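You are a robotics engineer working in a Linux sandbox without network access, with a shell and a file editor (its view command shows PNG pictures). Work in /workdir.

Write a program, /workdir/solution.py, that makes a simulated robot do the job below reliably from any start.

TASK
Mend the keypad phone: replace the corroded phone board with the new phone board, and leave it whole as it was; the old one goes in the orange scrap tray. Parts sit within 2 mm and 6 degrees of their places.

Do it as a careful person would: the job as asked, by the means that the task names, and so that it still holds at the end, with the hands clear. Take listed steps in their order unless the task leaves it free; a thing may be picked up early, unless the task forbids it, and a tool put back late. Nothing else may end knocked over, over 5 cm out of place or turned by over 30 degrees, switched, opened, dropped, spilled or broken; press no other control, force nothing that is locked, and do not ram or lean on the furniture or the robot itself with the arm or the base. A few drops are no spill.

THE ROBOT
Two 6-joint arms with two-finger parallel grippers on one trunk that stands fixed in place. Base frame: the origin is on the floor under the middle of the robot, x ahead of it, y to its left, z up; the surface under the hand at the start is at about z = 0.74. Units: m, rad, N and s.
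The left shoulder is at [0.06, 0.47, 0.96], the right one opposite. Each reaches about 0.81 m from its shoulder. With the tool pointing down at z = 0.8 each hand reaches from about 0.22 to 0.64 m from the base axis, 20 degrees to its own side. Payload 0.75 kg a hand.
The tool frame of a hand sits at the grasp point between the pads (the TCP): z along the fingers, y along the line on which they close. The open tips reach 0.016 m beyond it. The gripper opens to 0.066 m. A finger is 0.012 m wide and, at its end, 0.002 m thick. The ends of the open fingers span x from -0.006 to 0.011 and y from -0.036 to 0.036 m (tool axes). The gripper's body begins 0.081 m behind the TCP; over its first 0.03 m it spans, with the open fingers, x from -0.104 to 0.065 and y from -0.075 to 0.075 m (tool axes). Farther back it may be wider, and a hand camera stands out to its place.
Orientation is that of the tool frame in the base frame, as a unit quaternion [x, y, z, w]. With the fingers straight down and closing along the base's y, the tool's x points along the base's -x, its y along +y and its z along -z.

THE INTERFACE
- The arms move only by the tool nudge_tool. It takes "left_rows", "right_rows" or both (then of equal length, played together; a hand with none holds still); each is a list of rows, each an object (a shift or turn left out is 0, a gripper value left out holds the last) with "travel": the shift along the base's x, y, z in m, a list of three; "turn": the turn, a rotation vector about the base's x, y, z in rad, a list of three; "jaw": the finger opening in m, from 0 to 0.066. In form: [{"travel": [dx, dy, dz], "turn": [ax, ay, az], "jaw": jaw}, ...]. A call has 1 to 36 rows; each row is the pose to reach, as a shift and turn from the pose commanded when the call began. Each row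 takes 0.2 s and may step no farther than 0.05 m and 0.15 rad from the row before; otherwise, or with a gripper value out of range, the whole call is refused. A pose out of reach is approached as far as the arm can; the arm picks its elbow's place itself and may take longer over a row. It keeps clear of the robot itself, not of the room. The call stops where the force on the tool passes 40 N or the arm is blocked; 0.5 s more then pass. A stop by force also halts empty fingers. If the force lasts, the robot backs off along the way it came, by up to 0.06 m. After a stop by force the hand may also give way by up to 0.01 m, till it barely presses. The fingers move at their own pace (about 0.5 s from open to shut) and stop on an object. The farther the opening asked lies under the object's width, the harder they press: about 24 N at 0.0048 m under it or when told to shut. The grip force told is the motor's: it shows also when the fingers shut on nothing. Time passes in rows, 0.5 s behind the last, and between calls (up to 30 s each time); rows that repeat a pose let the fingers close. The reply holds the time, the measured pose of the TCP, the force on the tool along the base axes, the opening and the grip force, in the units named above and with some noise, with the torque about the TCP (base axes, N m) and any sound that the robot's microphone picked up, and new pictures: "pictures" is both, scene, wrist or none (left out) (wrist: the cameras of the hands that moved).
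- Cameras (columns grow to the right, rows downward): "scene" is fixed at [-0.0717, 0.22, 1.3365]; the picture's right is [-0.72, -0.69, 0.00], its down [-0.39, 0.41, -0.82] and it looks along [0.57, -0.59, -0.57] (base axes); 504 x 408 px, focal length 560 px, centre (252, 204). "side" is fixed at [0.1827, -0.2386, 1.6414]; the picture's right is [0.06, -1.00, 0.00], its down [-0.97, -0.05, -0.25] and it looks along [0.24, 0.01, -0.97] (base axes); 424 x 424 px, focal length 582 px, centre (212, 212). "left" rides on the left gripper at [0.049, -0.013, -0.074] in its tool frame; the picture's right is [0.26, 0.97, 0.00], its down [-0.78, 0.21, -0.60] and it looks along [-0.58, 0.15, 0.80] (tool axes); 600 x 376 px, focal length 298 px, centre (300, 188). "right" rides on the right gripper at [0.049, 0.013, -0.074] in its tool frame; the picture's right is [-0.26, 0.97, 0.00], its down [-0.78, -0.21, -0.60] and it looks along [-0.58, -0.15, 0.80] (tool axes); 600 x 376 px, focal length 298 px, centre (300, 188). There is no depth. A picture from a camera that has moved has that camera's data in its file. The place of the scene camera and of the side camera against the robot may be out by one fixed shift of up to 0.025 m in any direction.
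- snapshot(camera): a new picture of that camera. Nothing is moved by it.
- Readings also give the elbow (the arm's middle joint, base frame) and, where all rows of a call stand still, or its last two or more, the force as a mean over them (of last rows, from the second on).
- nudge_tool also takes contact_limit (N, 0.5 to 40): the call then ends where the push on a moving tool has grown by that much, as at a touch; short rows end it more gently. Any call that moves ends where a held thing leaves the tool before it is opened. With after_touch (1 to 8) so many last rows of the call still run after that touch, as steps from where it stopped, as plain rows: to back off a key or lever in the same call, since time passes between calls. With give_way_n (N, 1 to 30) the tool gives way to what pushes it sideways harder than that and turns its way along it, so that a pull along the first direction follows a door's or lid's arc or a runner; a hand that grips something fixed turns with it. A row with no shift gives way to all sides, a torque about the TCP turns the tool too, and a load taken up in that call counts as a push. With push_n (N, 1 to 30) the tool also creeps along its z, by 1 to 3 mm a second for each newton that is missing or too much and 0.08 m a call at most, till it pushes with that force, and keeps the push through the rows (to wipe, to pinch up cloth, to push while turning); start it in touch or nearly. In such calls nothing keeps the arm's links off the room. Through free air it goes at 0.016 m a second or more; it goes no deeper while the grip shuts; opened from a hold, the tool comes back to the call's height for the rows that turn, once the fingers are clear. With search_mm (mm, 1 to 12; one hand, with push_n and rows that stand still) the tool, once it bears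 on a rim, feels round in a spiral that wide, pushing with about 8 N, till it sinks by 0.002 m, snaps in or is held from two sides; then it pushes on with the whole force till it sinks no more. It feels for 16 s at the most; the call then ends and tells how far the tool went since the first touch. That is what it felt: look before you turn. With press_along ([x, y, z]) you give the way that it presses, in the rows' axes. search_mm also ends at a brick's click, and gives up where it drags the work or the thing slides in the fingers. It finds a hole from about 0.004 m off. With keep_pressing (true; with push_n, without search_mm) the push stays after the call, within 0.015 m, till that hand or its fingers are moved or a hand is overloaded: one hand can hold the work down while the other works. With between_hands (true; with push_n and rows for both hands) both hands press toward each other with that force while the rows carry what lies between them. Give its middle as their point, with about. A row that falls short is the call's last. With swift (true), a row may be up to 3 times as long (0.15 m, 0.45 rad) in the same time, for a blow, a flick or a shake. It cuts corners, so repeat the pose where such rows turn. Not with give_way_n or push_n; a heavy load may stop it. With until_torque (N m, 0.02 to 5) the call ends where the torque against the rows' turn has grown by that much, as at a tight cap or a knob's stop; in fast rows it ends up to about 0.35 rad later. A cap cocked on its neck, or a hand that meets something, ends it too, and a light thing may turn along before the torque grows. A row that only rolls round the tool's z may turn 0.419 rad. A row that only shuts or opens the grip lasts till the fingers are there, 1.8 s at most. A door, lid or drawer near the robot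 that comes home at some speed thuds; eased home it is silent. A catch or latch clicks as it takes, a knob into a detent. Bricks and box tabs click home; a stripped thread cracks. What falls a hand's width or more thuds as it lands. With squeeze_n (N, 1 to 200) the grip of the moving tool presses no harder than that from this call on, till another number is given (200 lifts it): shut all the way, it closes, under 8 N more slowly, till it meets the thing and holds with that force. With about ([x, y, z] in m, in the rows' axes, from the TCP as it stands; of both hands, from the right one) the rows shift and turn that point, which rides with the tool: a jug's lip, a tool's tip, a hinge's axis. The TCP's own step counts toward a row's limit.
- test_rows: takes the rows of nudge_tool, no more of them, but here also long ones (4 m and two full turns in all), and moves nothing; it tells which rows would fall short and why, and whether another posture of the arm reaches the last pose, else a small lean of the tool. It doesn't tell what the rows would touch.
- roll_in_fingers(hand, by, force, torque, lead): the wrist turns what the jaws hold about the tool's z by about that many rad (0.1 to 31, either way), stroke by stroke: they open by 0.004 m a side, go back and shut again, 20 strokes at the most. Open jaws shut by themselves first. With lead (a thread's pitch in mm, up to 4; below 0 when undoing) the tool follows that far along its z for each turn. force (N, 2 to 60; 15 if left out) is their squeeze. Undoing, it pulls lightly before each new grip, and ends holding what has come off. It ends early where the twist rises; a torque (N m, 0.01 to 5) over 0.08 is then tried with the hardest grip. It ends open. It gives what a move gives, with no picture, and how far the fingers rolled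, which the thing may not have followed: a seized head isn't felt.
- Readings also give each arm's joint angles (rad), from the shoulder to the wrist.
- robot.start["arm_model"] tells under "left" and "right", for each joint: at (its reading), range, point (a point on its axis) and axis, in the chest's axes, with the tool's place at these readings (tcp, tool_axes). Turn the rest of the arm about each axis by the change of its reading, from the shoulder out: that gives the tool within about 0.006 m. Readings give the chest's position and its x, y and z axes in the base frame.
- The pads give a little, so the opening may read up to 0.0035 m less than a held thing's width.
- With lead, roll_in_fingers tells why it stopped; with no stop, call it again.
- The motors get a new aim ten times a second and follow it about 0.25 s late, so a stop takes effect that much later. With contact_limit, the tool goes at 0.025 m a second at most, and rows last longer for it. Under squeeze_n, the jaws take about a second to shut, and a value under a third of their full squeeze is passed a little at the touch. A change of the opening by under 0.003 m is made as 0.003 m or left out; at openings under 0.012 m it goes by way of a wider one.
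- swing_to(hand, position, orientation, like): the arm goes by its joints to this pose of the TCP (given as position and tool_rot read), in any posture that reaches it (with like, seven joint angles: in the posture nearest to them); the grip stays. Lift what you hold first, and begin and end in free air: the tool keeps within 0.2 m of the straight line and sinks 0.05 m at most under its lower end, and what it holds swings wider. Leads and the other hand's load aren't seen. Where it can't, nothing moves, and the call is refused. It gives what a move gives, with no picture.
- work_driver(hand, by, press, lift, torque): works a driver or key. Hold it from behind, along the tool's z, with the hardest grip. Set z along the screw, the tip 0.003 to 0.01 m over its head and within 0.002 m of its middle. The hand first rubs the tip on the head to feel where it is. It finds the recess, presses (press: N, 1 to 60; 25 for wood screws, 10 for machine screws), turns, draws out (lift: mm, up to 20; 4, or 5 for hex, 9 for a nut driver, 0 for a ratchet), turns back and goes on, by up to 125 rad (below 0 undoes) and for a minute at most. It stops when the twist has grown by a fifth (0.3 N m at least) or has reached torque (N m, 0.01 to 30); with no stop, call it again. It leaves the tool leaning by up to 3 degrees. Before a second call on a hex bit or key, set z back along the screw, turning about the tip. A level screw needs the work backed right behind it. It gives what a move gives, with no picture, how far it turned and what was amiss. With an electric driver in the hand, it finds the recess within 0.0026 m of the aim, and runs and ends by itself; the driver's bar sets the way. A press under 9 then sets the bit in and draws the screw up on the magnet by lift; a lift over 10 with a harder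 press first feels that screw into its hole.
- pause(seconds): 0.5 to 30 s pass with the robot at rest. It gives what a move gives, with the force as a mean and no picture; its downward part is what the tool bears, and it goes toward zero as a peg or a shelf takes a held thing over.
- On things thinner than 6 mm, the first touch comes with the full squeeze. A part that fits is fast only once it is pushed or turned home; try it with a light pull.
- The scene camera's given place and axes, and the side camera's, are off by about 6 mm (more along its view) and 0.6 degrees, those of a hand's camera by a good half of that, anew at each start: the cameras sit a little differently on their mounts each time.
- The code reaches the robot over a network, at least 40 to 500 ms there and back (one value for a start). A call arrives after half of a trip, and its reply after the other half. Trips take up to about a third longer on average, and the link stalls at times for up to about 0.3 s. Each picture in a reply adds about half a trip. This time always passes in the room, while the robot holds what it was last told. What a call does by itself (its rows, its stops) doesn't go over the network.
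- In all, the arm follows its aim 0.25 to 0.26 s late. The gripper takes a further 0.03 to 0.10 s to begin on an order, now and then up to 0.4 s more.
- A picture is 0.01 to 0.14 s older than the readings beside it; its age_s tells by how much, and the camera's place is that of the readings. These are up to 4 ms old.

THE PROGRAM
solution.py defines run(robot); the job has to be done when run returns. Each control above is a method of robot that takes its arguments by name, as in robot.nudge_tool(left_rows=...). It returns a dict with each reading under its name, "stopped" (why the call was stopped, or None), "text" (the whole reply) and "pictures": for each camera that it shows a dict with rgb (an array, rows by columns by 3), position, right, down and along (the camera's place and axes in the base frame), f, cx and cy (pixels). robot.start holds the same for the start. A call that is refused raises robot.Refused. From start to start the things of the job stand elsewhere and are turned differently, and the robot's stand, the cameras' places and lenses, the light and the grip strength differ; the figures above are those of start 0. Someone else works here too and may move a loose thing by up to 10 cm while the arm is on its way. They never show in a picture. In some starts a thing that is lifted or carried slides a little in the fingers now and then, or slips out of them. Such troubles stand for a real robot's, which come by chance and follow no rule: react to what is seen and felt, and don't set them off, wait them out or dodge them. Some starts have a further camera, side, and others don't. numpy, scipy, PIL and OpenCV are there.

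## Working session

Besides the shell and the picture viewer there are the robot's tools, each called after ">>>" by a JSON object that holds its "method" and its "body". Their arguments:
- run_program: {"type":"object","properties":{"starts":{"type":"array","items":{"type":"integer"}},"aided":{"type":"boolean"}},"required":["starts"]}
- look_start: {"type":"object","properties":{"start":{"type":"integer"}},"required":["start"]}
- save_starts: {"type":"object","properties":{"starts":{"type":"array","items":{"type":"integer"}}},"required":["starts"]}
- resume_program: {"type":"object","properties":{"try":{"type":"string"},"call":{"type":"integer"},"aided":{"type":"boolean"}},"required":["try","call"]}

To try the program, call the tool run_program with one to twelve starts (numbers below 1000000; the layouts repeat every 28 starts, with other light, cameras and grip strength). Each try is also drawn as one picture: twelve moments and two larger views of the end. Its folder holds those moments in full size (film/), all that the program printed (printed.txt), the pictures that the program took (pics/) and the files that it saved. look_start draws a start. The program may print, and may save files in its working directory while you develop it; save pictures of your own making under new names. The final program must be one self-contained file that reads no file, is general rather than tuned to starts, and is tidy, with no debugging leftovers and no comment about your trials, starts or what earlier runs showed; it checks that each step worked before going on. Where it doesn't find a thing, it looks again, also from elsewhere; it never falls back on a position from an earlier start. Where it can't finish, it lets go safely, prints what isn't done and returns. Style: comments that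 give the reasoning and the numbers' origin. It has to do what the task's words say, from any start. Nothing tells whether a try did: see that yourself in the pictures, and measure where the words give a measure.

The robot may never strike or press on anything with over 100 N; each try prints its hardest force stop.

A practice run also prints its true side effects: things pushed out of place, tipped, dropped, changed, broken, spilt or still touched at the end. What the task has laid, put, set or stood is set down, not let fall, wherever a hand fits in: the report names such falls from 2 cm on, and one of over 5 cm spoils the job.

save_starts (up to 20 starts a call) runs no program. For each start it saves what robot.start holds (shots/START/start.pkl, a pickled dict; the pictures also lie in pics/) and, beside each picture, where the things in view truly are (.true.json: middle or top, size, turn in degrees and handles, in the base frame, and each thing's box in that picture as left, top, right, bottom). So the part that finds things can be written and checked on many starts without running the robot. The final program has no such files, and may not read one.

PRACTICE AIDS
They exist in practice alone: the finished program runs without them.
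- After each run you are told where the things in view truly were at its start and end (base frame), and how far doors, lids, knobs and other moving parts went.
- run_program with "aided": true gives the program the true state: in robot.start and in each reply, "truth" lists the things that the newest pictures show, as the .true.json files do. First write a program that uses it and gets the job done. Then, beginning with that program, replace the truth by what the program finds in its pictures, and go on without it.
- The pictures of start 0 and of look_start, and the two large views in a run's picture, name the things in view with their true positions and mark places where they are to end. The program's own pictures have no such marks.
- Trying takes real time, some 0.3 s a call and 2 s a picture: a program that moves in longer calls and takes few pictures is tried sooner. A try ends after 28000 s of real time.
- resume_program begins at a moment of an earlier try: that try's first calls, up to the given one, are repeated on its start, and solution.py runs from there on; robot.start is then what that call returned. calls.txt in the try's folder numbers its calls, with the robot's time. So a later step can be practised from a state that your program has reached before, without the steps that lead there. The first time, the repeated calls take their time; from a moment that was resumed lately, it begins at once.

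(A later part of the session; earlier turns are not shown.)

```bash
cd /workdir && sed -n 860,1330p solution.py
```

```text
        """Grip it by this hold from now on. The spare holds are for tight places, so the jaws open less."""
        self.hold_number, self.chosen_facing = number, facing
        *shift, turn, width = self.holds[number]
        self.hold, self.width = at_mm(*shift, turn * DEG), width * MM
        self.by_bars = self.holds[number] is BY_BARS
        self.opening = self.width + (6 if number else 9) * MM

    def forget_holds(self):
        """The part lies anew, so no hold has failed yet."""
        self.failed_holds = []
        self.use_hold(0)


def blank(name, length, width, height):
    """A part that lies with a blank face up. Each side of the face gets 20 points, so they count alike."""
    x, y = length / 2 - 0.2, width / 2 - 0.2
    corner = 0.2 * min(x, y)
    edges = [box(-x, x, -y, y, height, EITHER, corner=corner, step=(half - corner) / 10, sides=sides)
             for half, sides in ((y, "NF"), (x, "RL"))]
    holds = [(0, 0, 0, 0, width)] + [(0, side * (width / 2 - 8), 0, 90, length) for side in (0, 1, -1)]
    part = Part(name, np.vstack(edges), (-length / 2, length / 2, width / 2, 0, height), (0, 0, 2.8), holds, 10,
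                tint=(patch(-0.7 * x, 0.7 * x, 0.7 * y, height), plain))
    part.least_share = 0.9 if part.small else 0.8
    part.least_hits = 55  # two sides, or 40 points, are found at any corner
    part.bloom = 0.5  # its bevel of 0.4 mm shows as part of the face or not, as the light falls
    return part


def make_parts():
    """The old board, the new board, the screen, the earpiece, the keypad and the cover."""
    boards = [Part(name, board_edges(clean), (-54.3, 55.7, 21.5, 36, 41), grip=(-4.5, 0, 36.5),
                   holds=[(0, 0, 0, 0, 43), BY_BARS, (-38, 0, 0, 0, 43), (48, 0, 0, 0, 43)],
                   squeeze=24, guides=4.5, proud=1.7, slack=2,
                   facing=math.pi, tint=(patch(6, 38, 14, 39), lambda rgb, clean=clean: corroded(rgb) != clean))
              for name, clean in (("old board", False), ("new board", True))]
    screen = Part("screen", screen_edges(), (0.8, 42.8, 19, 39, 44.4), grip=(21.8, 0, 40.6),
                  holds=[(0, 0, 0, 0, 38)] + [(0, y, 0, 90, 42) for y in (0, 11, -11)],
                  squeeze=15, guides=1.5, proud=1.2, slack=2.1,
                  facing=math.pi, tint=(patch(2, 4.3, 10, 44.4), orange))
    screen.least_share = 0.6  # the lamp's glare on the glass hides up to a quarter of the points
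    screen.tumbled = [blank("overturned screen", 42, 38, 5.4)]
    frame = box(46.9, 52.9, -6.6, 6.6, 44.6, LIGHT, corner=0, step=0.19)[:, PLACE]
    earpiece = Part("earpiece", earpiece_edges(), (45.9, 53.9, 8, 39, 44.6), grip=(50.7, 0, 41.8),
                    holds=[(0, 0, 0, 0, 16)] + [(-0.8, y, 0, 90, 8) for y in (0, 6, -6)],
                    squeeze=10, guides=2, proud=1.2, slack=1.6,
                    facing=math.pi, tint=(np.r_[frame, patch(48.5, 51.3, 5, 44.6)], framed))
    earpiece.least_share = 0.88  # many dark stripes have three of the grille's sides, 0.875 of its points
    earpiece.bloom = 0.5  # its frame shines more or less, and eats into the grille
    earpiece.tumbled = [blank("overturned earpiece", 8, 16, 5.6), blank("tipped earpiece", 5, 16, 8),
                        blank("standing earpiece", 5, 8, 16)]
    keypad = Part("keypad", keypad_edges(), (-52.8, -1.2, 21.5, 39, 46.6), grip=(-29, 0, 42.9),
                  holds=[(0, 0, 0, 0, 34.8)] + [(-1.85, y, 0, 90, 38.5) for y in (0, 9, -9)],
                  squeeze=15, guides=3, proud=1.4, slack=1.6)
    keypad.tumbled = [blank("overturned keypad", 51.6, 43, 7.6)]
    # The cover's second hold is by the bridge between its windows.
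    cover = Part("front cover", cover_edges(), (-59.5, 59.5, 25.9, 34.2, 46.6), grip=(0, 0, 39.5),
                 holds=[(0, 0, 0, 0, 51.8), (-1.45, 0, 4, 90, 17.7), (-38, 0, 0, 0, 51.8), (38, 0, 0, 0, 51.8)],
                 squeeze=24, guides=3, proud=2.3, slack=4)
    cover.windows = [carry(inv(cover.seat), block(*window, 44.6, 46.6)) for window in COVER_WINDOWS]
    return *boards, screen, earpiece, keypad, cover


# ---------------------------------------------------------------- seeing
TABLE = 0.74  # about; the phone's holder shows its true height
# From near by, a height that is 10 mm off changes the scale by a tenth, so a search tries three (mm).
LIFTS = (0, 8, -8)


def uncovered(edges, eye, blocks):
    """The model points that none of these upright blocks hides from the eye."""
    sight = eye - edges[:, PLACE]
    keep = np.ones(len(edges), bool)
    for corners in blocks:
        low, high = corners.min(0), corners.max(0)
        for z in (low[2], high[2]):
            rise = (z - edges[:, 2]).clip(0)[:, None]
            crossing = edges[:, :2] + sight[:, :2] * rise / sight[:, 2:]
            inside = np.all((crossing > low[:2] - 0.5 * MM) & (crossing < high[:2] + 0.5 * MM), 1)
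            keep &= ~(inside & (edges[:, 2] < high[2] - 0.1 * MM))
    return edges[keep]


class Eyes:
    """Measures the things with the wrist camera.

    The readings are off by some mm and degrees, but steadily so around any one
    posture. So each thing is measured anew, against the hand, before it is used.
    """

    def __init__(self, robot):
        self.robot, self.arm = robot, Arm(robot)
        self.hand_cam = HAND_CAM
        self.gain = None
        self.view = None
        self.held, self.hand_part = None, None
        self.stray = None  # a part that has fallen or was moved, until it is put down again

    def camera(self):
        """The wrist camera's pose in the base frame."""
        return self.arm.hand() @ self.hand_cam

    def look(self):
        """A new picture, with the fingers and their load masked and the table's grey made 140."""
        self.view = view = View(self.robot.snapshot(camera="right")["pictures"]["right"])
        for side in (1, -1):
            corners = finger_corners(self.arm.width(), side)
            view.hidden |= view.outline(carry(inv(self.hand_cam), corners))
        if self.gain is None:
            self.gain = 140 / np.median(view.rgb[view.hidden == 0], axis=0)
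        view.rgb *= self.gain
        if self.held:
            self.check_hold()

    def measure_mount(self):
        """Fit the outlines of the fingers, which tell the camera's place on the hand.

        That is up to 10 mm off, and edges on the bench run close by the fingers', so the fit begins at 27 places.
        """
        bare = copy.copy(self.view)
        bare.hidden = np.zeros_like(bare.hidden)
        edges = finger_edges(self.arm.width())
        fits = [bare.fit(edges, inv(HAND_CAM) @ at_mm(*shift), spread(3, 3.5, 0.25, 0.25), (16, 10, 6, 3, 2, 2))
                for shift in itertools.product((0, -6, 6), repeat=3)]
        return max(fits, key=lambda fit: fit.hits)

    def accepts(self, thing, fit, span):
        """A wide search meets more chance likenesses, so it asks for more.

        Less is asked of a fallen part, which may be partly hidden; of the earpiece only where its place is known.
        """
        lenient = (span <= 3 * MM and not self.stray) if thing.small else thing is self.stray
        if fit.hits < 25 or fit.share < thing.least_share * (0.75 if lenient else 1):
            return False
        if span > 0.05 and (fit.share < 0.76 or fit.hits < thing.least_hits):
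            return False
        if not thing.tint or span < (0.025 if isinstance(thing, Part) else 0.01):
            return True
        points, test = thing.tint
        pixels = self.view.project(carry(fit.pose, points))
        pixels = pixels[self.view.shows(pixels)]
        return test(self.view.sample(pixels[None])[0]) if len(pixels) > 40 else not isinstance(thing, Part)

    def match(self, thing, edges, guess, doubt, span=0.0, turn=0.0):
        """The best fit of a model near a guess, or within span and turn of it, if any."""
        view, cam_guess = self.view, inv(self.camera()) @ guess
        if thing.small:
            # It does not show its tilt, and its size gives its height only to about 5 mm.
            height = 20 * MM if doubt[2] > 5 * MM else 0.05 * MM
            doubt = np.r_[doubt[:2], height, 0.1 * DEG, 0.1 * DEG, doubt[5]]
        # A far reach may catch a glint beside a small thing's edge, so that gets a short one too.
        fits = [view.fit(edges, cam_guess, doubt, reaches, thing.bloom)
                for reaches in [(6, 4, 3, 2, 2)] + [(3, 2, 2)] * thing.small]
        if span:
            cell = max(1.5 * np.linalg.norm(cam_guess[:3, 3]) / view.f, span / 130)
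            for lift in LIFTS if 10 * MM < span < 50 * MM and doubt[2] >= 3 * MM and not thing.small else (0,):
                starts = view.search(edges, cam_guess @ at_mm(z=lift), span, turn, cell, 4 + 4 * thing.small)
                fits += [view.fit(edges, start, doubt, bloom=thing.bloom) for start in starts]
        fits = [fit for fit in fits if self.accepts(thing, fit, span)]
        # A blank face's edges may be lighter or darker, so grain passes for them unless their contrast counts.
        blank = np.all(edges[:, COLOUR] == EITHER)
        return max(fits, key=lambda fit: fit.strength if blank else fit.hits * fit.share, default=None)

    def edges_of(self, thing, without=()):
        """What shows of a thing and of the parts on it; those named in without only hide."""
        eye = (inv(thing.pose) @ self.camera())[:3, 3]
        layers = [(thing, np.eye(4)), *thing.load.items()]
        blocks = [carry(spot, layer.corners) for layer, spot in layers]
        return np.vstack([uncovered(moved(layer.edges, spot), eye, blocks[k + 1:])
                          for k, (layer, spot) in enumerate(layers) if layer not in without])

    def measure(self, thing, doubt, span=0.0, turn=0.0, without=()):
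        """Update a thing's pose from the newest picture; gives the fit if it was seen."""
        fit = self.match(thing, self.edges_of(thing, without), thing.pose, doubt, span, turn)
        if fit:
            thing.pose = self.camera() @ fit.pose
        return fit

    def level_by(self, thing):
        """What stands level shows how the hand truly leans."""
        seen = inv(self.camera()) @ thing.pose
        self.arm.correct(np.cross(thing.pose[:3, 2], (0, 0, 1)))
        thing.pose = self.camera() @ seen

    def grips(self, part):
        """The pads give by about 0.8 mm; on anything else the jaws stop farther off."""
        return -2.5 * MM < self.arm.width() - part.width < 1.2 * MM

    def check_hold(self):
        """Measure how the held part lies in the fingers, and mask it in the view."""
        part, view = self.held, self.view
        if not self.grips(part):
            raise Mishap(f"the {part.name} is not between the fingers")
        guess = self.arm.hand() @ self.hand_part
        fit = self.match(part, part.edges, guess, spread(1, 0.5, 1, 1))
        if not fit or fit.share < 0.8:
            # It may have slid. Glare costs points too, so another pose has to be clearly better.
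            other = self.match(part, part.edges, guess, spread(3, 3, 6, 3), 15 * MM, 6 * DEG)
            if other and (not fit or other.hits > 1.12 * fit.hits):
                fit = other
        if fit:
            self.hand_part = self.hand_cam @ fit.pose
        elif part.hold_number == 0:  # in the other holds the fingers may hide too much of it
            raise Mishap(f"the {part.name} is not seen in the fingers")
        part.pose, cam_part = self.arm.hand() @ self.hand_part, inv(self.hand_cam) @ self.hand_part
        mask = view.outline(carry(cam_part, part.corners), margin=2)
        for window in part.windows:
            upper, lower = (view.outline(carry(cam_part, window[k::2]), 0) for k in (0, 1))
            mask &= 1 - cv2.erode(upper & lower, np.ones((5, 5)))
        view.hidden |= mask


# ---------------------------------------------------------------- the job
# Heights over the table for crossing it. The phone, the tallest thing, stands
# 46.6 mm high, and the arm strays up to 4 mm from a path.
CARRY, EMPTY, SEEK, SURVEY = 54 * MM, 70 * MM, 130 * MM, 190 * MM
# How well a pose is known before it is measured: fallen, last seen from elsewhere, just seen.
LOOSE, ROUGH, FINE = spread(3, 6, 8, 3), spread(3, 3, 1.5, 2), spread(2, 1, 0.3, 2)
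# From these places of the hand the wrist camera sees the whole of the bench.
OUTLOOKS = ((0.37, -0.15), (0.37, -0.33), (0.37, -0.1), (0.37, -0.42), (0.41, -0.24), (0.33, -0.2), (0.41, -0.02))
# From these shifts of the hand (mm) it sees what lies within 0.12 m.
AROUND = ((0, 0), (-40, 70), (-40, -70), (-100, 0), (60, 0), (-100, 90), (-100, -90), (50, 90), (50, -90))
# A fallen part may lie on the table, on a rest or the holder's plate, or on the board in the phone.
LEVELS = (0, 12 * MM, 39 * MM)
# On the shell's two pins, the board and the keypad can shift this far either way (mm).
PLAY = 0.75


def upright(a):
    """The level pose with the same origin and yaw."""
    return pose(a[:3, 3], (0, 0, yaw_of(a)))


class Job(Eyes):
    """The steps of the repair, and the knowledge of what lies where."""

    def __init__(self, robot):
        super().__init__(robot)
        self.old, self.new, self.screen, self.earpiece, self.keypad, self.cover = make_parts()
        self.on_board = (self.screen, self.earpiece, self.keypad)
        self.phone = Thing("phone", shell_edges(), (-84, 84, 48, 0, 37))
        self.phone.solids = [block(-83.3, 83.3, 47.3, 0, 11.7), block(-59.5, 59.5, 25.6, 0, 35),  # plate, shell
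                             block(-69.8, 69.8, 14.9, 0, 32), block(-88, 0, 4.5, 0, 25)]  # jaws, screw
        self.phone.load = {part: part.seat for part in (self.old, *self.on_board, self.cover)}
        self.green = Thing("green rest", rest_edges(GREEN, 100), (-100, 100, 15, 0, 12))
        self.grey = Thing("grey rest", rest_edges(DARK, 100), (-100, 100, 15, 0, 12),
                          tint=(patch(-95, 95, 11, 10), colourless))
        self.blue = Thing("blue rest", rest_edges(BLUE, 62), (-62, 62, 15, 0, 12))
        self.tray = Thing("scrap tray", tray_edges(), (-75, 75, 37.5, 0, 22), tint=(patch(-68, 68, 33, 4), orange))
        self.table = TABLE
        self.leaflet = math.inf  # the x of its foot
        self.removed, self.fitted = [], []
        self.inspected = None  # the hand's facing from which the phone was last measured
        self.snapped = False
        self.swapped = 0  # how often the boards have changed their order
        self.overview = None  # the hand's reading and its picture from before the earpiece is taken

    # ---- getting about

    def room(self, hand):
        """How far the gripper's body and its load stay from the leaflet, which leans back by 23 degrees."""
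        points = carry(hand, BODY)
        if self.held:
            points = np.r_[points, carry(hand @ self.hand_part, self.held.corners)]
        return np.min(self.leaflet + 0.42 * (points[:, 2] - self.table) - points[:, 0])

    def lowest(self, hand):
        """The height of the lowest corner of the held part, with the hand at this pose."""
        return carry(hand @ self.hand_part, self.held.corners)[:, 2].min()

    def travel(self, goal, height=EMPTY, jaw=None):
        """Go up, then across to over the goal, so that nothing is swept aside."""
        arm = self.arm
        goal = arm.within_reach(raised(goal, self.table + height - goal[2, 3]))
        if self.held:
            goal = raised(goal, self.table + CARRY - self.lowest(goal))
        goal = arm.within_reach(shifted(goal, (min(self.room(goal), 0), 0, 0)))
        roll = arm.solve(goal)[ROLL]
        rise = goal[2, 3] - arm.hand()[2, 3]
        if self.held:
            rise = max(rise, self.table + CARRY - self.lowest(arm.hand()))
        if rise > 3 * MM:
            arm.move(arm.within_reach(raised(arm.hand(), rise)), pace=0.01)
        if abs(roll - arm.aim[ROLL]) > 1.5:
            # The gripper's body sweeps a circle of 0.13 m, so roll well short of the leaflet.
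            arm.move(shifted(arm.hand(), (min(self.leaflet - 0.14 - arm.hand()[0, 3], 0), 0, 0.01)))
            arm.roll_to(np.clip(roll, -2.9, 2.9))
        if rise < -20 * MM:
            arm.move(arm.within_reach(raised(goal, 20 * MM)))
        arm.move(goal, jaw=jaw)

    def clear_left_arm(self):
        """The left hand begins over the bench; it goes up and to its own side."""
        shift = np.array([0.28, 0.22, 1.0]) - self.robot.start["left_position"]
        rows = [{"travel": (shift * k / 10).tolist()} for k in range(1, 11)]
        self.robot.nudge_tool(left_rows=rows, pictures="none")

    def look_from(self, x, y):
        """Take a picture from high over this place."""
        self.arm.move(self.arm.within_reach(pose((x, y, TABLE + SURVEY))), jaw=OPEN)
        self.look()

    def scan_for(self, thing, height=0.0):
        """Search the newest picture, from high over the table, for a thing that lies along x."""
        thing.pose = pose((0.46, self.arm.hand()[1, 3], self.table + height))
        return self.measure(thing, spread(3, 6, 2, 2), 0.16, 25 * DEG)

    def calibrate(self):
        """Measure the camera's place on the hand, and the hand's true attitude.

        If the hand is turned about z against its reading, the phone seems to
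        shift across the way that the hand goes between two pictures.
        """
        mounts, last, places = [], None, list(OUTLOOKS)
        while places and len(mounts) < 12:
            self.look_from(*places.pop(0))
            mounts.append(self.measure_mount())
            mount = max(mounts, key=lambda fit: fit.hits)
            self.hand_cam = inv(mount.pose)
            # One finger alone gives half of the mount's points. Half hidden by one,
            # the phone gives under 150 points, and its tilt may be 5 degrees off.
            fit = mount.share > 0.75 and self.scan_for(self.phone)
            if not fit or fit.hits < 170:
                continue
            self.level_by_phone()
            now = np.array([complex(*a[:2, 3]) for a in (self.arm.hand(), self.phone.pose)])
            if last is not None:
                went, seemed = now - last
                ratio = went / (went - seemed)
                if abs(went) > 0.08 and abs(abs(ratio) - 1) < 0.04:
                    self.arm.correct((0, 0, np.angle(ratio)))
                    return
            last = now
            # The next picture is from the phone's other side, and so near that it shows above the fingers.
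            side = math.copysign(1, (now[1] - now[0]).imag)
            places[:0] = [self.phone.pose[:2, 3] + (-0.075, side * aside) for aside in (0.085, 0.04)]
        raise Mishap("the fingers and the phone are not both found")

    def survey(self):
        """Find the phone, the new board (on rails 12 mm high), the two rests and the tray."""
        missing = {self.phone: 0, self.new: 12 * MM - self.new.bottom, self.grey: 0, self.green: 0, self.tray: 0}
        for place in (None, *OUTLOOKS[2:]):
            if place:
                self.look_from(*place)
            for thing, height in list(missing.items()):
                if self.scan_for(thing, height):
                    thing.pose = upright(thing.pose)
                    del missing[thing]
            if not missing:
                # The leaflet's foot stands 0.102 to 0.125 m behind the middle of the phone.
                self.leaflet = self.phone.pose[0, 3] + 0.102
                self.blue.pose = self.new.pose @ at_mm(4.5, 0, self.new.bottom / MM - 12)
                return
        raise Mishap("not found: " + ", ".join(thing.name for thing in missing))

    def level_by_phone(self):
        """The holder stands flat on the table, so it gives the level and the table's height."""
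        self.level_by(self.phone)
        self.table = self.phone.pose[2, 3]

    def spot(self, thing, doubt, span, turn):
        """Measure a thing. What lies on it may have been moved; in the phone it mostly has not."""
        if thing is self.phone and thing.load and self.measure(thing, doubt, span, turn):
            return True
        return self.measure(thing, doubt, span, turn, without=thing.load)

    def follow(self, form, doubt, span, turn):
        """Measure a thing again. On the holder the earpiece may lie in deep shade; there the phone leads to it."""
        phone = self.phone
        place = inv(phone.pose) @ form.pose
        shaded = form.small and self.stray and outside(phone.corners, place[:3, 3]) < 10 * MM
        if shaded and self.spot(phone, doubt, span, turn):
            form.pose = phone.pose @ place
            self.measure(form, FINE)
            return True
        return self.spot(form, doubt, span, turn)

    def visit(self, thing, stand):
        """Bring the hand to the place that stand gives in a thing's frame, and measure the thing.

        Gives the thing or, if it has tumbled, the form in which it lies.
        """
        form = self.seek(thing) if thing is self.stray else thing
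        if not isinstance(thing, Part):
            thing.pose = raised(thing.pose, self.table - thing.pose[2, 3])
        for _ in range(5):
            expected = form.pose
            self.travel(upright(expected) @ stand(form))
            self.look()
            if not self.follow(form, LOOSE if thing is self.stray else ROUGH, 15 * MM, 8 * DEG):
                form = self.seek(thing)
            elif np.linalg.norm(gap(expected, form.pose)[:2]) < 15 * MM:
                return form
        raise Mishap(f"the {thing.name} is not seen from near by")

    def seek(self, thing):
        """Find a thing that was moved or has fallen; gives the form in which it lies."""
        if not isinstance(thing, Part):
            return self.seek_around(thing, [([thing], 30 * DEG, AROUND)])
        self.stray = thing
        rounds = [([thing], 30 * DEG, AROUND[:3]), ([thing, *thing.tumbled * (not thing.small)], math.pi, AROUND)]
        form = thing.small and self.seek_by_change(thing) or self.seek_around(thing, rounds)
        self.choose_hold(form)
        return form

    def guesses(self, form, last):
        """How a thing may lie: level, or if it is a flat part, on the holder's plate and against the shell."""
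        for level in LEVELS if isinstance(form, Part) else (0,):
            yield raised(last, self.table + level - form.bottom - last[2, 3])
        if isinstance(form, Part) and not form.small:
            for side in (1, -1):
                yield upright(self.phone.pose) @ at_mm(0, 34 * side, 30) @ pose(turn=(-45 * DEG * side, 0, 0))

    def seek_around(self, thing, rounds):
        """Each round names the forms to look for, how far they may be turned, and from where to look."""
        last = upright(thing.pose)
        begin = pose(last[:3, 3], (0, 0, yaw_of(self.arm.hand())))
        for forms, turn, shifts in rounds:
            for shift in shifts:
                try:
                    self.travel(begin @ at_mm(*shift), SEEK, jaw=None if self.held else OPEN)
                except TooFar:
                    continue
                self.look()
                for form in forms:
                    for guess in self.guesses(form, last):
                        form.pose = guess
                        if not self.spot(form, LOOSE if isinstance(form, Part) else spread(3, 6, 2, 3), 0.12, turn):
                            continue
                        # Keys, rails and the leaflet have stripes like the earpiece's grille; the table has none.
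                        if not form.small or (form.pose[0, 3] < self.leaflet - 20 * MM and self.land(form) < 3 * MM):
                            return form
        thing.pose = last
        raise Mishap(f"the {thing.name} is not found")

    def overlook(self):
        """Take a picture of the bench around the phone, each time from the same place."""
        arm = self.arm
        self.travel(upright(self.phone.pose) @ at_mm(40, -20, yaw=math.pi), SURVEY, jaw=OPEN)
        if self.overview:
            arm.settle(shifted(arm.hand(), gap(arm.read(), self.overview[0])), xy=1.5 * MM, tries=5)
        self.look()
        return arm.read(), self.view

    def seek_by_change(self, part):
        """Tumbled, the earpiece looks like a dozen other small blocks; but it is where the bench has changed."""
        view, camera = self.overlook()[1], self.camera()
        # Its faces mirror the lamp or the gripper, so each place is viewed from two sides.
        for sight, aside in itertools.product(view.changes_since(self.overview[1]), (10, -30)):
            sight = camera[:3, :3] @ sight / np.linalg.norm(sight)
            places = [pose(camera[:3, 3] + sight * (self.table + level + 3 * MM - camera[2, 3]) / sight[2])
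                      for level in LEVELS]
            self.travel(places[1] @ at_mm(aside, yaw=math.pi), EMPTY + 10 * MM)
            self.look()
            for forms in ([part], part.tumbled):
                fits = [(fit.strength, form, self.camera() @ fit.pose) for form in forms for place in places
                        if (fit := self.match(form, form.edges, place, LOOSE, 25 * MM, math.pi / 2))]
                # Between the two postures the readings' errors change by up to 8 mm.
                fits = [entry for entry in fits
                        if np.linalg.norm(np.cross(entry[2][:3, 3] - camera[:3, 3], sight)) < 12 * MM]
                if fits:
                    _, form, form.pose = max(fits, key=lambda entry: entry[0])
                    self.land(form)
                    return form
        self.travel(upright(part.pose) @ at_mm(yaw=math.pi), SEEK)
        return None

    def land(self, form):
        """A small part lies on the first thing that the line of sight meets behind it; gives that thing's height."""
        self.spot(self.phone, ROUGH, 10 * MM, 3 * DEG)
        eye, top = self.camera()[:3, 3], carry(form.pose, (0, 0, form.top))
        sight = (top - eye) / (top[2] - eye[2])
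```

```bash
cd /workdir && sed -n 1330,1660p solution.py
```

```text
        sight = (top - eye) / (top[2] - eye[2])
        level = next((z for z in np.arange(48, 0, -0.5) * MM
                      if self.clearance(eye + sight * (self.table + z - eye[2]), self.stray) < 0), 0)
        form.pose = shifted(form.pose, sight * (self.table + level + form.top - form.bottom - top[2]))
        return level

    # ---- taking and setting down

    def clearance(self, points, without):
        """How far some points stay from the things on the bench."""
        places = {self.earpiece: self.earpiece.pose, self.new: self.new.pose}
        for host in (self.phone, self.green, self.grey, self.blue, self.tray):
            places |= {host: host.pose} | {part: host.pose @ spot for part, spot in host.load.items()}
        return min(outside(corners, carry(inv(place), points))
                   for thing, place in places.items() if thing is not without for corners in thing.solids)

    def choose_hold(self, form):
        """Take the first hold and facing that leave the fingers room, and the camera a view of a small part.

        Each failure of a hold counts as 2 mm less room, and each step down the list of facings as 0.15 mm.
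        """
        # Its height against the things around it is known to 6 mm; but it has to lie on one of them.
        (x0, _, _), (x1, y, _) = form.corners.min(0) / MM + 2.5, form.corners.max(0) / MM - 2.5
        underside = carry(form.pose, patch(x0, x1, y, form.bottom / MM))
        lift = 0 if form.small else max(self.table - underside[:, 2].min(), -6 * MM)
        while not form.small and lift < 6 * MM and self.clearance(underside + (0, 0, lift), self.stray) < 0:
            lift += 1 * MM
        options = []
        for number in range(len(form.holds)):
            form.use_hold(number)
            for rank, facing in enumerate(self.facings(form)):
                points = carry(facing, finger_points(form.opening))
                if form.small:
                    points = np.r_[points, np.linspace((0, 0, form.top), (facing @ self.hand_cam)[:3, 3], 30)]
                room = self.clearance(carry(raised(form.pose, lift + 2 * MM), points), self.stray)
                merit = min(room / MM, 2.5) - 2 * form.failed_holds.count(number) - 0.15 * rank
                options.append((merit, number, facing))
        _, number, facing = max(options, key=lambda option: option[0], default=(0, 0, None))
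        form.use_hold(number, facing)

    def facings(self, part):
        """The hand's poses in a part's frame for gripping it, the best first.

        That is square to the part and the usual way round, if the hand then leans by 25
        degrees at most. Else it may pitch, which keeps the pads flat and lowers their corners.
        """
        facings = [part.hold @ at_mm(z=6 * math.sin(abs(pitch)), yaw=yaw) @ pose(turn=(0, pitch, 0))
                   for pitch in np.radians([0, 10, -10, 20, -20, 30, -30, 45, -45])
                   for yaw in (part.facing, part.facing + math.pi)]
        for facing in sorted(facings, key=lambda facing: -min((part.pose @ facing)[2, 2], math.cos(25 * DEG))):
            goal = part.pose @ facing
            clear = self.room(goal) > 0 and carry(goal, BODY)[:, 2].min() > self.table + 48 * MM
            if clear and self.arm.solve(raised(goal, 20 * MM)) is not None:
                yield facing

    def facing(self, part):
        """The hand's pose in a part's frame for the next grip."""
        if part.chosen_facing is not None:
            return part.chosen_facing
        for facing in self.facings(part):
            return facing
        raise Mishap(f"the {part.name} lies where the hand cannot take it")

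    def locate(self, part):
        """Bring the empty hand over a part, wherever it is now, and see that it lies face up."""
        phone = self.phone
        if part.small and not self.overview:
            self.overview = self.overlook()
        if part in phone.load:
            part.pose = phone.pose @ phone.load[part]
            self.visit(phone, lambda _: phone.load[part] @ self.facing(part))
            self.level_by_phone()
            part.pose = expected = phone.pose @ phone.load[part]
            # A dark gap 4 mm from the earpiece's seat looks like its grille, so the place has to agree too.
            if self.measure(part, FINE, 3 * MM, 5 * DEG) and np.linalg.norm(gap(expected, part.pose)[:2]) < 3 * MM:
                return
            del phone.load[part]
        for _ in range(5):
            form = self.visit(part, lambda form: upright(self.facing(form)))
            if form is part:
                return
            # It is turned over in the open place, so it has to be brought there first.
            x, y = carry(inv(phone.pose), form.pose[:3, 3])[:2] / MM
            if not (-170 < x < -135 and -80 < y < -20 and abs(form.pose[:3, 0] @ phone.pose[:3, 0]) < 0.2):
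                self.pick(form, self.facing(form))
                self.lay_open(form)
            part.pose = form.pose
            part.pose = self.turn_over(form)
        raise Mishap(f"the {part.name} cannot be turned face up")

    def sight(self, part, span=0.0, doubt=FINE):
        """Look at a part under the fingers; in the phone, the phone gives its height."""
        self.look()
        if part in self.phone.load:
            spot = inv(self.phone.pose) @ part.pose
            self.measure(self.phone, FINE)
            part.pose = self.phone.pose @ spot
        if not self.follow(part, doubt, span, 5 * DEG):
            raise Mishap(f"the {part.name} is not seen under the fingers")

    def feel_under(self, part):
        """A small part has its height felt: the open fingers sink past it, to what it lies on."""
        arm = self.arm
        arm.settle(shifted(arm.hand(), np.r_[-arm.arc()[:2] * (part.bottom - 4 * MM), 0]), xy=1 * MM, tries=3)
        arm.sink(3 * MM)
        self.lower(2.2, 18 * MM)
        floor = carry(arm.hand(), block(-6, 6, arm.width() / MM / 2, 0, 0))[:, 2].min()
        if self.stray and self.clearance(part.pose[:3, 3], self.stray) < 20 * MM:
            floor -= 2.3 * MM  # a finger may have met a rim, so the grip goes as low as it can
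        arm.move(raised(arm.hand(), 5 * MM), pace=0.003)
        part.pose = raised(part.pose, floor - part.bottom - part.pose[2, 3])
        self.sight(part, 6 * MM)

    def close_on(self, part, facing):
        """A board off its rest leaves the fingers no height to spare, so there they stop short and then land."""
        arm = self.arm
        lands = part in (self.old, self.new) and (part is self.stray or bool(part.pose[2, 3] < self.table + 6 * MM))
        facing = facing @ at_mm(z=1.4 * lands)
        for _ in range(5):
            arm.settle(part.pose @ facing, xy=0.6 * MM, z=0.35 * MM)
            arm.relax()
            self.sight(part)
            if np.all(abs(gap(arm.hand(), part.pose @ facing)[:3]) < (1.2 * MM, 0.7 * MM, 0.5 * MM)):
                break
        for move in (arm.sink, arm.deepen, arm.deepen, arm.deepen) * lands:
            if arm.bearing() < 2.2 and gap(part.pose @ facing, arm.hand())[2] > -1.4 * MM:
                move(1.2 * MM)
        # The bars are only 2 mm high, and a hard grip squeezes them out.
        arm.jaws(0, squeeze_n=7 if part.by_bars else part.squeeze)
        if not self.grips(part):
            raise Blocked(f"the fingers did not close on the {part.name}")
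        self.held, self.hand_part = part, inv(arm.hand()) @ part.pose

    def grip(self, part, facing):
        """Come down on a part that the hand is over, and close the fingers on it."""
        arm, hover = self.arm, part.top + 4 * MM
        turned = (inv(arm.hand()) @ part.pose @ facing)[1, 1] < 0.5
        if turned:
            self.travel(part.pose @ facing)
        if self.stray or turned:
            # Leaning rolls the forearm, which changes the readings' errors by up to 20 mm.
            arm.move(part.pose @ facing @ pose((0, 0, hover + 30 * MM)), jaw=part.opening, contact_limit=GUARD)
            self.sight(part, 24 * MM, LOOSE)
        arm.move(part.pose @ facing @ pose((0, 0, hover + 2 * MM)), jaw=part.opening, pace=0.01, contact_limit=GUARD)
        self.sight(part, 3 * MM, LOOSE if self.stray else FINE)
        arm.settle(part.pose @ facing @ pose((0, 0, hover)), xy=1 * MM)
        if part.small and part not in self.phone.load:
            self.feel_under(part)
        arm.move(part.pose @ facing @ at_mm(z=1.5 + 1.5 * part.by_bars), pace=0.003)
        self.close_on(part, facing)

    def pick(self, part, facing, squarely=False):
        """Grip a part and lift it off its guides. If the fingers find no room, the next try is with another hold."""
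        arm = self.arm
        try:
            self.grip(part, facing)
        except Blocked:
            if part not in self.phone.load:
                part.failed_holds.append(part.hold_number)
                self.stray = self.stray or part
            raise
        for _ in range(3 * squarely):
            # Met by one finger first, a part rocks on its rails; let go, it lies flat again.
            lying = part.pose
            self.look()
            if abs(turn_of(inv(lying) @ part.pose)[0]) < 1.3 * DEG:
                break
            part.pose, self.held = lying, None
            arm.jaws(part.width + 6 * MM)
            self.sight(part, 3 * MM)
            self.close_on(part, facing)
        self.draw_out(part)
        start = arm.hand()
        for height in (4 * MM, 8 * MM):
            arm.move(raised(start, height), pace=0.002)
        for host in (self.phone, self.green, self.grey):
            host.load.pop(part, None)

    def draw_out(self, part):
        """The shell stands free over the holder's plate, so a fallen part may lie partly under it."""
        x, y, z = carry(inv(self.phone.pose) @ part.pose, part.corners).T / MM
        if z.max() < 26 and x.min() < 70 and x.max() > -70 and abs(y).min() < 30:
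            way = self.phone.pose[:3, 1] * np.sign(y.mean()) * (32 - abs(y).min()) * MM
            self.arm.move(raised(shifted(self.arm.hand(), way), 2 * MM), pace=0.004)

    def lower(self, force, most):
        """Sink on until something bears the hand; in free air the arm shows up to 1.6 N."""
        for _ in range(round(most / (1.5 * MM))):
            if self.arm.bearing() > force:
                return
            self.arm.deepen(1.5 * MM)
        raise Mishap("the hand meets nothing where it should")

    def let_go(self):
        """Open and rise. Opened by 7 mm in the tray, the fingers' sloping backs would wedge in it."""
        part, self.held = self.held, None
        part.pose = self.arm.hand() @ self.hand_part
        self.arm.relax()
        self.arm.jaws(part.width + 3.5 * MM if part is self.old else part.opening)
        part.forget_holds()
        self.arm.move(raised(self.arm.hand(), part.top + 8 * MM), pace=0.003)

    def bringing(self, place):
        """The hand's pose that brings its load to a place, leaning by 8 degrees at most."""
        goal = place @ inv(self.hand_part)
        lean = np.cross(goal[:3, 2], (0, 0, 1))
        goal = shifted(goal, np.r_[0, 0, 0, lean * (1 - 8 * DEG / max(np.linalg.norm(lean), 8 * DEG))])
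        return shifted(goal, (min(self.room(goal), 0), 0, 0))

    def set_down(self, place):
        """Carry the held part to a place, and lower it by feel."""
        arm = self.arm
        goal = arm.within_reach(raised(self.bringing(place), 10 * MM))
        goal = raised(goal, place[2, 3] + self.held.bottom - self.lowest(goal))
        self.travel(goal)
        arm.move(shifted(goal, arm.arc() * 9 * MM), pace=0.01, contact_limit=GUARD)
        arm.settle(shifted(goal, arm.arc() * 4 * MM), xy=1 * MM, turn=1 * DEG, along=arm.arc())
        arm.sink(3 * MM)
        self.lower(2.2, 30 * MM)
        self.let_go()

    def bare_place(self, part):
        """A place on the table with room for the fingers around it, if possible in line with the phone."""
        places = [upright(self.phone.pose) @ at_mm(x, y, -part.bottom / MM)
                  for x in (-110, -135, -160) for y in (0, -40, 40, -65, 65, -90, 90)]
        return max(places, key=lambda place: min(self.clearance(place[:3, 3], part), 20 * MM))

    def open_place(self, part):
        """A place on the bare strip along the table's front, whose edge is 0.2 m from the phone's middle."""
        return upright(self.phone.pose) @ at_mm(-150, -65, -part.bottom / MM, yaw=-90 * DEG)

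    def lay_open(self, form):
        """Set the held part down there, the way round that keeps the hand's camera on the left."""
        self.set_down(self.open_place(form) @ at_mm(yaw=math.pi * (self.hand_part[0, 0] < -0.5)))

    def turn_over(self, form):
        """Tip a part that lies in the open place to the left; gives about where it then lies.

        It is gripped with the hand pitched one way and set on its edge with the hand
        pitched the other; the gripper's body then just clears the things on the bench.
        Those 76 degrees tip the earpiece. A flat part is led on over its edge, turning in a light grip.
        """
        arm, place = self.arm, self.open_place(form)
        form.use_hold(0)
        turn = at_mm(yaw=0 if (inv(place) @ form.pose)[0, 0] > 0 else math.pi)
        end = max(carry(inv(turn), form.corners)[:, 0].max() / MM - 8, 0)
        facing = turn @ at_mm(end, 0, form.bottom / MM + 5.2) @ pose(turn=(0, 32 * DEG, 0))
        self.travel(form.pose @ turn @ at_mm(end), 50 * MM)
        self.grip(form, facing)
        goal = place @ at_mm(end) @ pose(turn=(0, -44 * DEG, 0))
        goal = raised(goal, self.table - self.lowest(goal))
        stands = goal[2, 3] - self.table
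        arm.move(raised(arm.hand(), stands + 15 * MM), pace=0.01)
        for height in (20 * MM, 8 * MM):
            arm.move(raised(goal, height), pace=0.005)
        arm.sink(2 * MM)
        self.lower(2.2, 25 * MM)
        if not form.small:
            # Pads that slide down the part's sides no longer hinder its turning.
            arm.send([arm.aim], touching=True, squeeze_n=2)
            arm.move(shifted(arm.hand(), -stands * (place[:3, 0] + (0, 0, 0.45))), pace=0.003)
        self.let_go()
        arm.move(raised(arm.hand(), 20 * MM))
        arm.move(raised(upright(arm.hand()), 20 * MM))
        return place @ at_mm(-end)

    def in_tray(self, part):
        """The tray's floor measures about 140 x 68 inside its walls of 18."""
        if not self.spot(self.tray, ROUGH, 15 * MM, 8 * DEG):
            return False
        return np.all(abs(carry(inv(self.tray.pose) @ part.pose, part.corners)) < (76 * MM, 38 * MM, 24 * MM))

    def lay_aside(self, part):
        """Set the held part down on its rest or on the bare table; the old board goes in the tray."""
        host, x = {self.cover: (self.green, -10), self.keypad: (self.grey, -50), self.screen: (self.grey, 25),
                   self.old: (self.tray, 0)}.get(part, (None, 0))
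        if part is self.old:
            # The board hides what is under it, so the tray is viewed from aside. Its floor is 4 mm high.
            self.visit(host, lambda _: at_mm(25, -55, yaw=part.facing))
            centre = upright(host.pose) @ at_mm(yaw=math.pi * (self.hand_part[0, 0] > 0.5))
            self.set_down(centre @ at_mm(-4.5, 0, 4 - part.bottom / MM))
            self.travel(self.arm.hand())
        elif host:
            spot = at_mm(x, 0, (host.top - part.bottom) / MM)
            self.visit(host, lambda _: spot @ at_mm(yaw=-yaw_of(self.hand_part)))
            self.set_down(upright(host.pose) @ spot)
        else:
            self.set_down(self.bare_place(part) if part.small else self.open_place(part))
        self.look()
        if not self.measure(part, ROUGH, 8 * MM, 5 * DEG) or (part is self.old and not self.in_tray(part)):
            raise Mishap(f"the {part.name} is not where it was set down")
        if host:
            host.load[part] = inv(upright(host.pose)) @ part.pose
        self.stray = None

    def remove(self, part):
        """Take a part out of the phone and lay it aside."""
        if not self.held:
            fallen = part is self.old and part not in self.phone.load
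            self.stray = part if fallen else self.stray
            self.locate(part)
            if fallen and self.in_tray(part):
                self.stray = None
                return
            if fallen and self.new not in self.fitted and not self.swapped and part.pose[2, 3] < self.table + 9 * MM:
                raise Mishap("the old board may be caught under the new one")
            self.pick(part, self.facing(part))
            self.look()
        self.lay_aside(part)

    # ---- fitting

    def home(self, part):
        """Where a part belongs in the phone. The board, which has play, guides the screen and the earpiece.

        Pushed against the pins, it also tells their x better than the shell's outline does.
        """
        if part not in self.on_board:
            return part.seat
        board = self.phone.load[self.new] @ inv(self.new.seat)
        return (at_mm(board[0, 3] / MM - PLAY) if part is self.keypad else board) @ part.seat

    def seated(self, part):
        """Whether a part is down in its guides; seen from one end of the phone, it reads up to 1.4 mm aside."""
        off = inv(self.phone.pose @ self.home(part)) @ part.pose
        proud = np.max(carry(off, part.corners)[:, 2] - part.corners[:, 2])
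        if self.held is self.new:
            proud -= 1.5 * MM  # a finger may land on the shell's rim when the board is already on its pins
        return proud < part.proud and np.all(abs(off[:2, 3]) < (1.3 if self.held else 2) * MM)

    def inspect(self, facing):
```

```bash
cd /workdir && sed -n 1660,1960p solution.py
```

```text
    def inspect(self, facing):
        """With the hand empty, measure the shell and each part in it from one end.

        A part that does not lie in its seat no longer counts as fitted.
        """
        phone = self.phone
        self.visit(phone, lambda _: at_mm(yaw=facing) @ at_mm(-40))
        doubt = spread(1, 1, 1, 1)
        if len(phone.load) > 1:
            doubt[0] = 0.02 * MM  # few of the shell's edges run across, so its x stays as the parts in it tell
        self.measure(phone, doubt, without=phone.load)
        self.level_by_phone()
        astray = []
        for part in [self.cover] if self.cover in phone.load else list(phone.load):
            part.pose = phone.pose @ (self.home(part) if part in self.fitted else phone.load[part])
            eye = (inv(phone.pose) @ self.camera())[:3, 3]
            # The new board lies under the other parts; they hide some of it and keep it level.
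            above = [carry(spot, other.corners) for other, spot in phone.load.items()
                     if part is self.new and other is not part]
            edges = moved(uncovered(moved(part.edges, self.home(part)), eye, above), inv(self.home(part)))
            doubt = spread(2, 0.3, 0.3, 2) if above else spread(2, 1, 2, 2)
            # From the far end, the dark gaps beside the earpiece look like its grille, so there is no search.
            span = 0 if part.small and facing != part.facing else 3 * MM
            fit = self.match(part, edges, part.pose, doubt, span, 3 * DEG)
            if fit:
                part.pose = self.camera() @ fit.pose
                phone.load[part] = inv(phone.pose) @ part.pose
            if part in self.fitted and not above and not (fit and self.seated(part)):
                self.fitted.remove(part)
                astray.append(part.name)
        if astray:
            raise Mishap("not in its seat: " + ", ".join(astray))
        self.inspected = facing

    def study_pins(self):
        """Measure the empty shell from where the board will be held.

        The board hides nearly all of it, so the readings have to lead it in;
        in the same posture they repeat to 0.3 mm.
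        """
        self.arm.move(raised(self.phone.pose @ self.new.seat @ at_mm(yaw=self.new.facing), 11 * MM), pace=0.01)
        self.look()
        if not self.measure(self.phone, spread(1, 1, 0.2, 0.5), 8 * MM):
            raise Mishap("the empty shell is not seen")

    def see_seat(self, part):
        """Measure the held part and the phone under it in one picture."""
        phone = self.phone
        self.look()
        if part is self.new:
            fit = self.match(phone, self.edges_of(phone), phone.pose, spread(0.4, 0.4, 0.1, 0.2))
            seen = fit is not None
        else:
            seen = self.measure(phone, FINE, without=(phone,) if part in (self.screen, self.earpiece) else ())
        if not seen:
            raise Mishap(f"the seat of the {part.name} is not seen")

    def line_up(self, part, bias):
        """Hold the part 2 mm over its guides, on the arc that leads into them; gives its height."""
        arm = self.arm
        for _ in range(5):
            self.see_seat(part)
            arc = arm.arc()
            entry = self.phone.pose @ self.home(part) @ at_mm(*bias, part.guides / MM)
            off = gap(entry, part.pose)
            off[:2] -= arc[:2] * off[2]
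            if np.all(abs(off) < (0.5 * MM, 0.5 * MM, 3.5 * MM, DEG, DEG, DEG)):
                break
            goal = shifted(entry, arc * 2 * MM) @ inv(self.hand_part)
            arm.settle(goal, xy=1.5 * MM, turn=0.45 * DEG, along=arc, tries=4)
            arm.settle(goal, xy=0.3 * MM, z=1 * MM, turn=0.9 * DEG, along=arc)
        return gap(entry, arm.hand() @ self.hand_part)[2]

    def check_grip(self, part):
        """A part that has slid or turned in the fingers has to be taken anew."""
        part_hand = inv(self.hand_part)
        ends = carry(part_hand, block(-4.75, 4.75, part.width / MM / 2, 0, 0))
        turn = np.linalg.norm(turn_of(at_mm(yaw=part.facing) @ part_hand))
        if ends[:, 2].min() < -part.slack or turn > 6 * DEG or abs(part_hand[0, 3]) > 5 * MM:
            raise Mishap(f"the {part.name} has shifted in the fingers")

    def goes_in(self, part, bias):
        """Lower the part on its seat. If it stops on a guide, slide it toward the middle."""
        arm = self.arm
        arm.sink(self.line_up(part, bias) + 1.5 * MM)
        for attempt in range(4):
            self.lower(3.5, 18 * MM)
            self.see_seat(part)
            if self.seated(part):
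                return True
            # Friction under the part takes up to 2 mm of the aim.
            miss = gap(part.pose, self.phone.pose @ self.home(part) @ at_mm(*bias))[:2]
            if attempt < 3:
                arm.slide(miss * (1 + (0.5 + 0.7 * attempt) * MM / np.linalg.norm(miss)))
        return False

    def insert(self, part):
        """Put the held part in its seat; if it catches, lift it and aim a little to each side in turn."""
        arm, phone = self.arm, self.phone
        self.check_grip(part)
        if part is self.new:
            self.travel(phone.pose @ part.seat @ inv(self.hand_part))
        else:
            self.visit(phone, lambda _: self.home(part) @ inv(self.hand_part))
        self.check_grip(part)
        arm.move(raised(phone.pose @ self.home(part) @ inv(self.hand_part), part.guides + 5 * MM), pace=0.004)
        aim = (-0.3 * (part is self.keypad), 0)  # short of the board's bar, see push_board
        for bias in ((0, 0), (0, 0), (-0.8, 0), (0.8, 0), (0, 0.8), (0, -0.8)):
            if self.goes_in(part, np.add(aim, bias)):
                break
            clear = (phone.pose @ self.home(part))[2, 3] + part.bottom + part.guides + 4 * MM
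            arm.move(raised(arm.hand(), max(clear - self.lowest(arm.hand()), 4 * MM)), pace=0.002)
            self.check_grip(part)
        else:
            raise Mishap(f"the {part.name} does not go into its seat")
        self.let_go()
        phone.load[part] = inv(phone.pose) @ part.pose

    def touch(self, place):
        """Come down on a place with the ends of the empty fingers."""
        arm = self.arm
        arm.settle(shifted(place, arm.arc() * 3 * MM), xy=0.8 * MM, along=arm.arc())
        arm.sink(4 * MM)
        self.lower(3.5, 15 * MM)

    def push_board(self):
        """Push the board to the far end of its play.

        At the near end, the bar that guides the screen reaches under the keypad's edge, and it has no lead-in.
        """
        arm, phone, before_bar = self.arm, self.phone, at_mm(-9.5, 0, 39)
        arm.move(raised(phone.pose @ before_bar, 14 * MM), jaw=12 * MM, pace=0.01)
        self.look()
        if not self.measure(phone, FINE, 8 * MM):
            raise Mishap("the phone is not seen under the fingers")
        self.touch(phone.pose @ before_bar)
        for _ in range(2):
            arm.slide(phone.pose[:3, 0] * 2.5 * MM)
        pushed = at_mm(PLAY - (phone.load[self.new] @ inv(self.new.seat))[0, 3] / MM)
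        phone.load = {part: pushed @ spot for part, spot in phone.load.items()}
        arm.move(raised(arm.hand(), 12 * MM), pace=0.003)
        arm.jaws(self.keypad.opening)
        self.inspect(self.keypad.facing)

    def fit(self, part):
        """Bring a part to its seat in the phone, and see that it lies there."""
        if self.inspected != part.facing:
            self.inspect(part.facing)
        if part is self.new and part not in self.phone.load:
            self.study_pins()
        if part is self.keypad and part not in self.phone.load:
            self.push_board()
        self.locate(part)
        self.pick(part, self.facing(part), squarely=True)
        self.look()
        self.insert(part)
        self.fitted.append(part)
        self.stray = None
        self.inspect(part.facing)

    def snap_home(self, cover):
        """Press with the shut fingers on the bridge between the cover's windows, clear of the keys.

        Such tabs take 6 to 24 N, and between the fingers the cover slides from 19 N on.
        """
        arm = self.arm
        if self.inspected is None:
            self.inspect(cover.facing)
        bridge = at_mm(-2, 0, cover.top / MM)
        arm.move(raised(cover.pose @ bridge, 14 * MM), jaw=12 * MM, pace=0.01)
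        self.sight(cover, 3 * MM)
        arm.jaws(3 * MM)
        self.touch(cover.pose @ bridge)
        arm.sounds.clear()
        for _ in range(24):
            arm.press(1.5 * MM)
            if arm.sounds or arm.bearing() > 24:
                break
        self.snapped = bool(arm.sounds)
        arm.move(raised(arm.hand(), 15 * MM), pace=0.003)
        if not self.snapped:
            # It comes off again, so that what lies under it is seen. The earpiece's
            # height does not show in a picture, so that is put in anew.
            self.removed.remove(cover)
            self.fitted = [part for part in self.fitted if part not in (cover, self.earpiece)]
            raise Mishap("the front cover does not snap home")

    # ---- the steps, and what to do when one fails

    def next_step(self):
        """The parts come out from the top down, and go back in from the bottom up."""
        if self.swapped % 2 and self.new not in self.fitted:
            return self.fit, self.new
        for part in (self.cover, self.keypad, self.earpiece, self.screen, self.old):
            if part not in self.removed:
                return self.remove, part
        for part in (self.new, *self.on_board, self.cover):
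            if part not in self.fitted:
                return self.fit, part
        return None if self.snapped else (self.snap_home, self.cover)

    def recover(self, action, part):
        """Get ready to try again. A part on its way in goes back to its rest for a new grip."""
        arm = self.arm
        self.inspected = None
        arm.relax()
        if self.held and not self.grips(self.held):
            print(f"the {part.name} has slipped out of the fingers")
            part.pose, self.stray, self.held = arm.hand() @ self.hand_part, part, None
            part.forget_holds()
        elif not self.held and part in (self.old, self.new) and self.old not in (*self.removed, *self.phone.load):
            # One board may lie on the other, so they take turns at going first.
            self.swapped += 1
            self.stray = None
        if self.held in part.tumbled:
            self.lay_open(self.held)
            part.pose = arm.hand()
        if not self.held:
            if action != self.snap_home:
                arm.jaws(max(arm.width(), min(arm.width(), part.width) + 3.5 * MM))
            self.travel(upright(arm.hand()))
        if action == self.fit and part in (self.held, self.stray):
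            self.remove(part)

    def bring(self, action, part):
        """Do one step; it may fail up to eight times."""
        failures, self.overview = 0, None
        while True:
            try:
                if failures:
                    self.recover(action, part)
                    if self.next_step() != (action, part):
                        return
                action(part)
                if action == self.remove:
                    self.removed.append(part)
                return
            except Mishap as mishap:
                print(mishap)
                failures += 1
                if failures == 8:
                    raise

    def prepare(self):
        """Make room, and find out where everything is."""
        self.clear_left_arm()
        self.calibrate()
        self.survey()

    def work(self):
        """Eleven steps do the job; the others are for parts that have to be put in again."""
        self.prepare()
        for _ in range(24):
            step = self.next_step()
            if step is None:
                return
            self.bring(*step)

    def withdraw(self):
        """Set down what the hand still holds, and go up, clear of the work."""
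        arm = self.arm
        arm.relax()
        if self.held and self.grips(self.held):
            try:
                self.lay_aside(self.held)
            except Mishap:
                if self.held:
                    self.lower(2.2, 0.15)
                    self.let_go()
        self.held = None
        self.travel(arm.hand(), SEEK)

    def undone(self):
        """What is missing from a mended phone."""
        parts = (self.new, *self.on_board, self.cover)
        notes = [f"the {part.name} is not in the phone" for part in parts
                 if part not in self.fitted and (part in self.removed or part is self.new)]
        if self.old not in self.removed:
            notes.append("the old board is not in the scrap tray")
        if self.cover in self.fitted and not self.snapped:
            notes.append("the front cover is not snapped home")
        return notes


def run(robot):
    """Do the job; whatever happens, end with the hands clear and tell how it stands."""
    job = Job(robot)
    for action in (job.work, job.withdraw):
        try:
            action()
        except (Mishap, robot.Refused, np.linalg.LinAlgError) as trouble:
            print("Stopped:", trouble)
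    notes = job.undone()
    print("Not done: " + "; ".join(notes) if notes else "The phone is mended and the old board is in the tray.")
```

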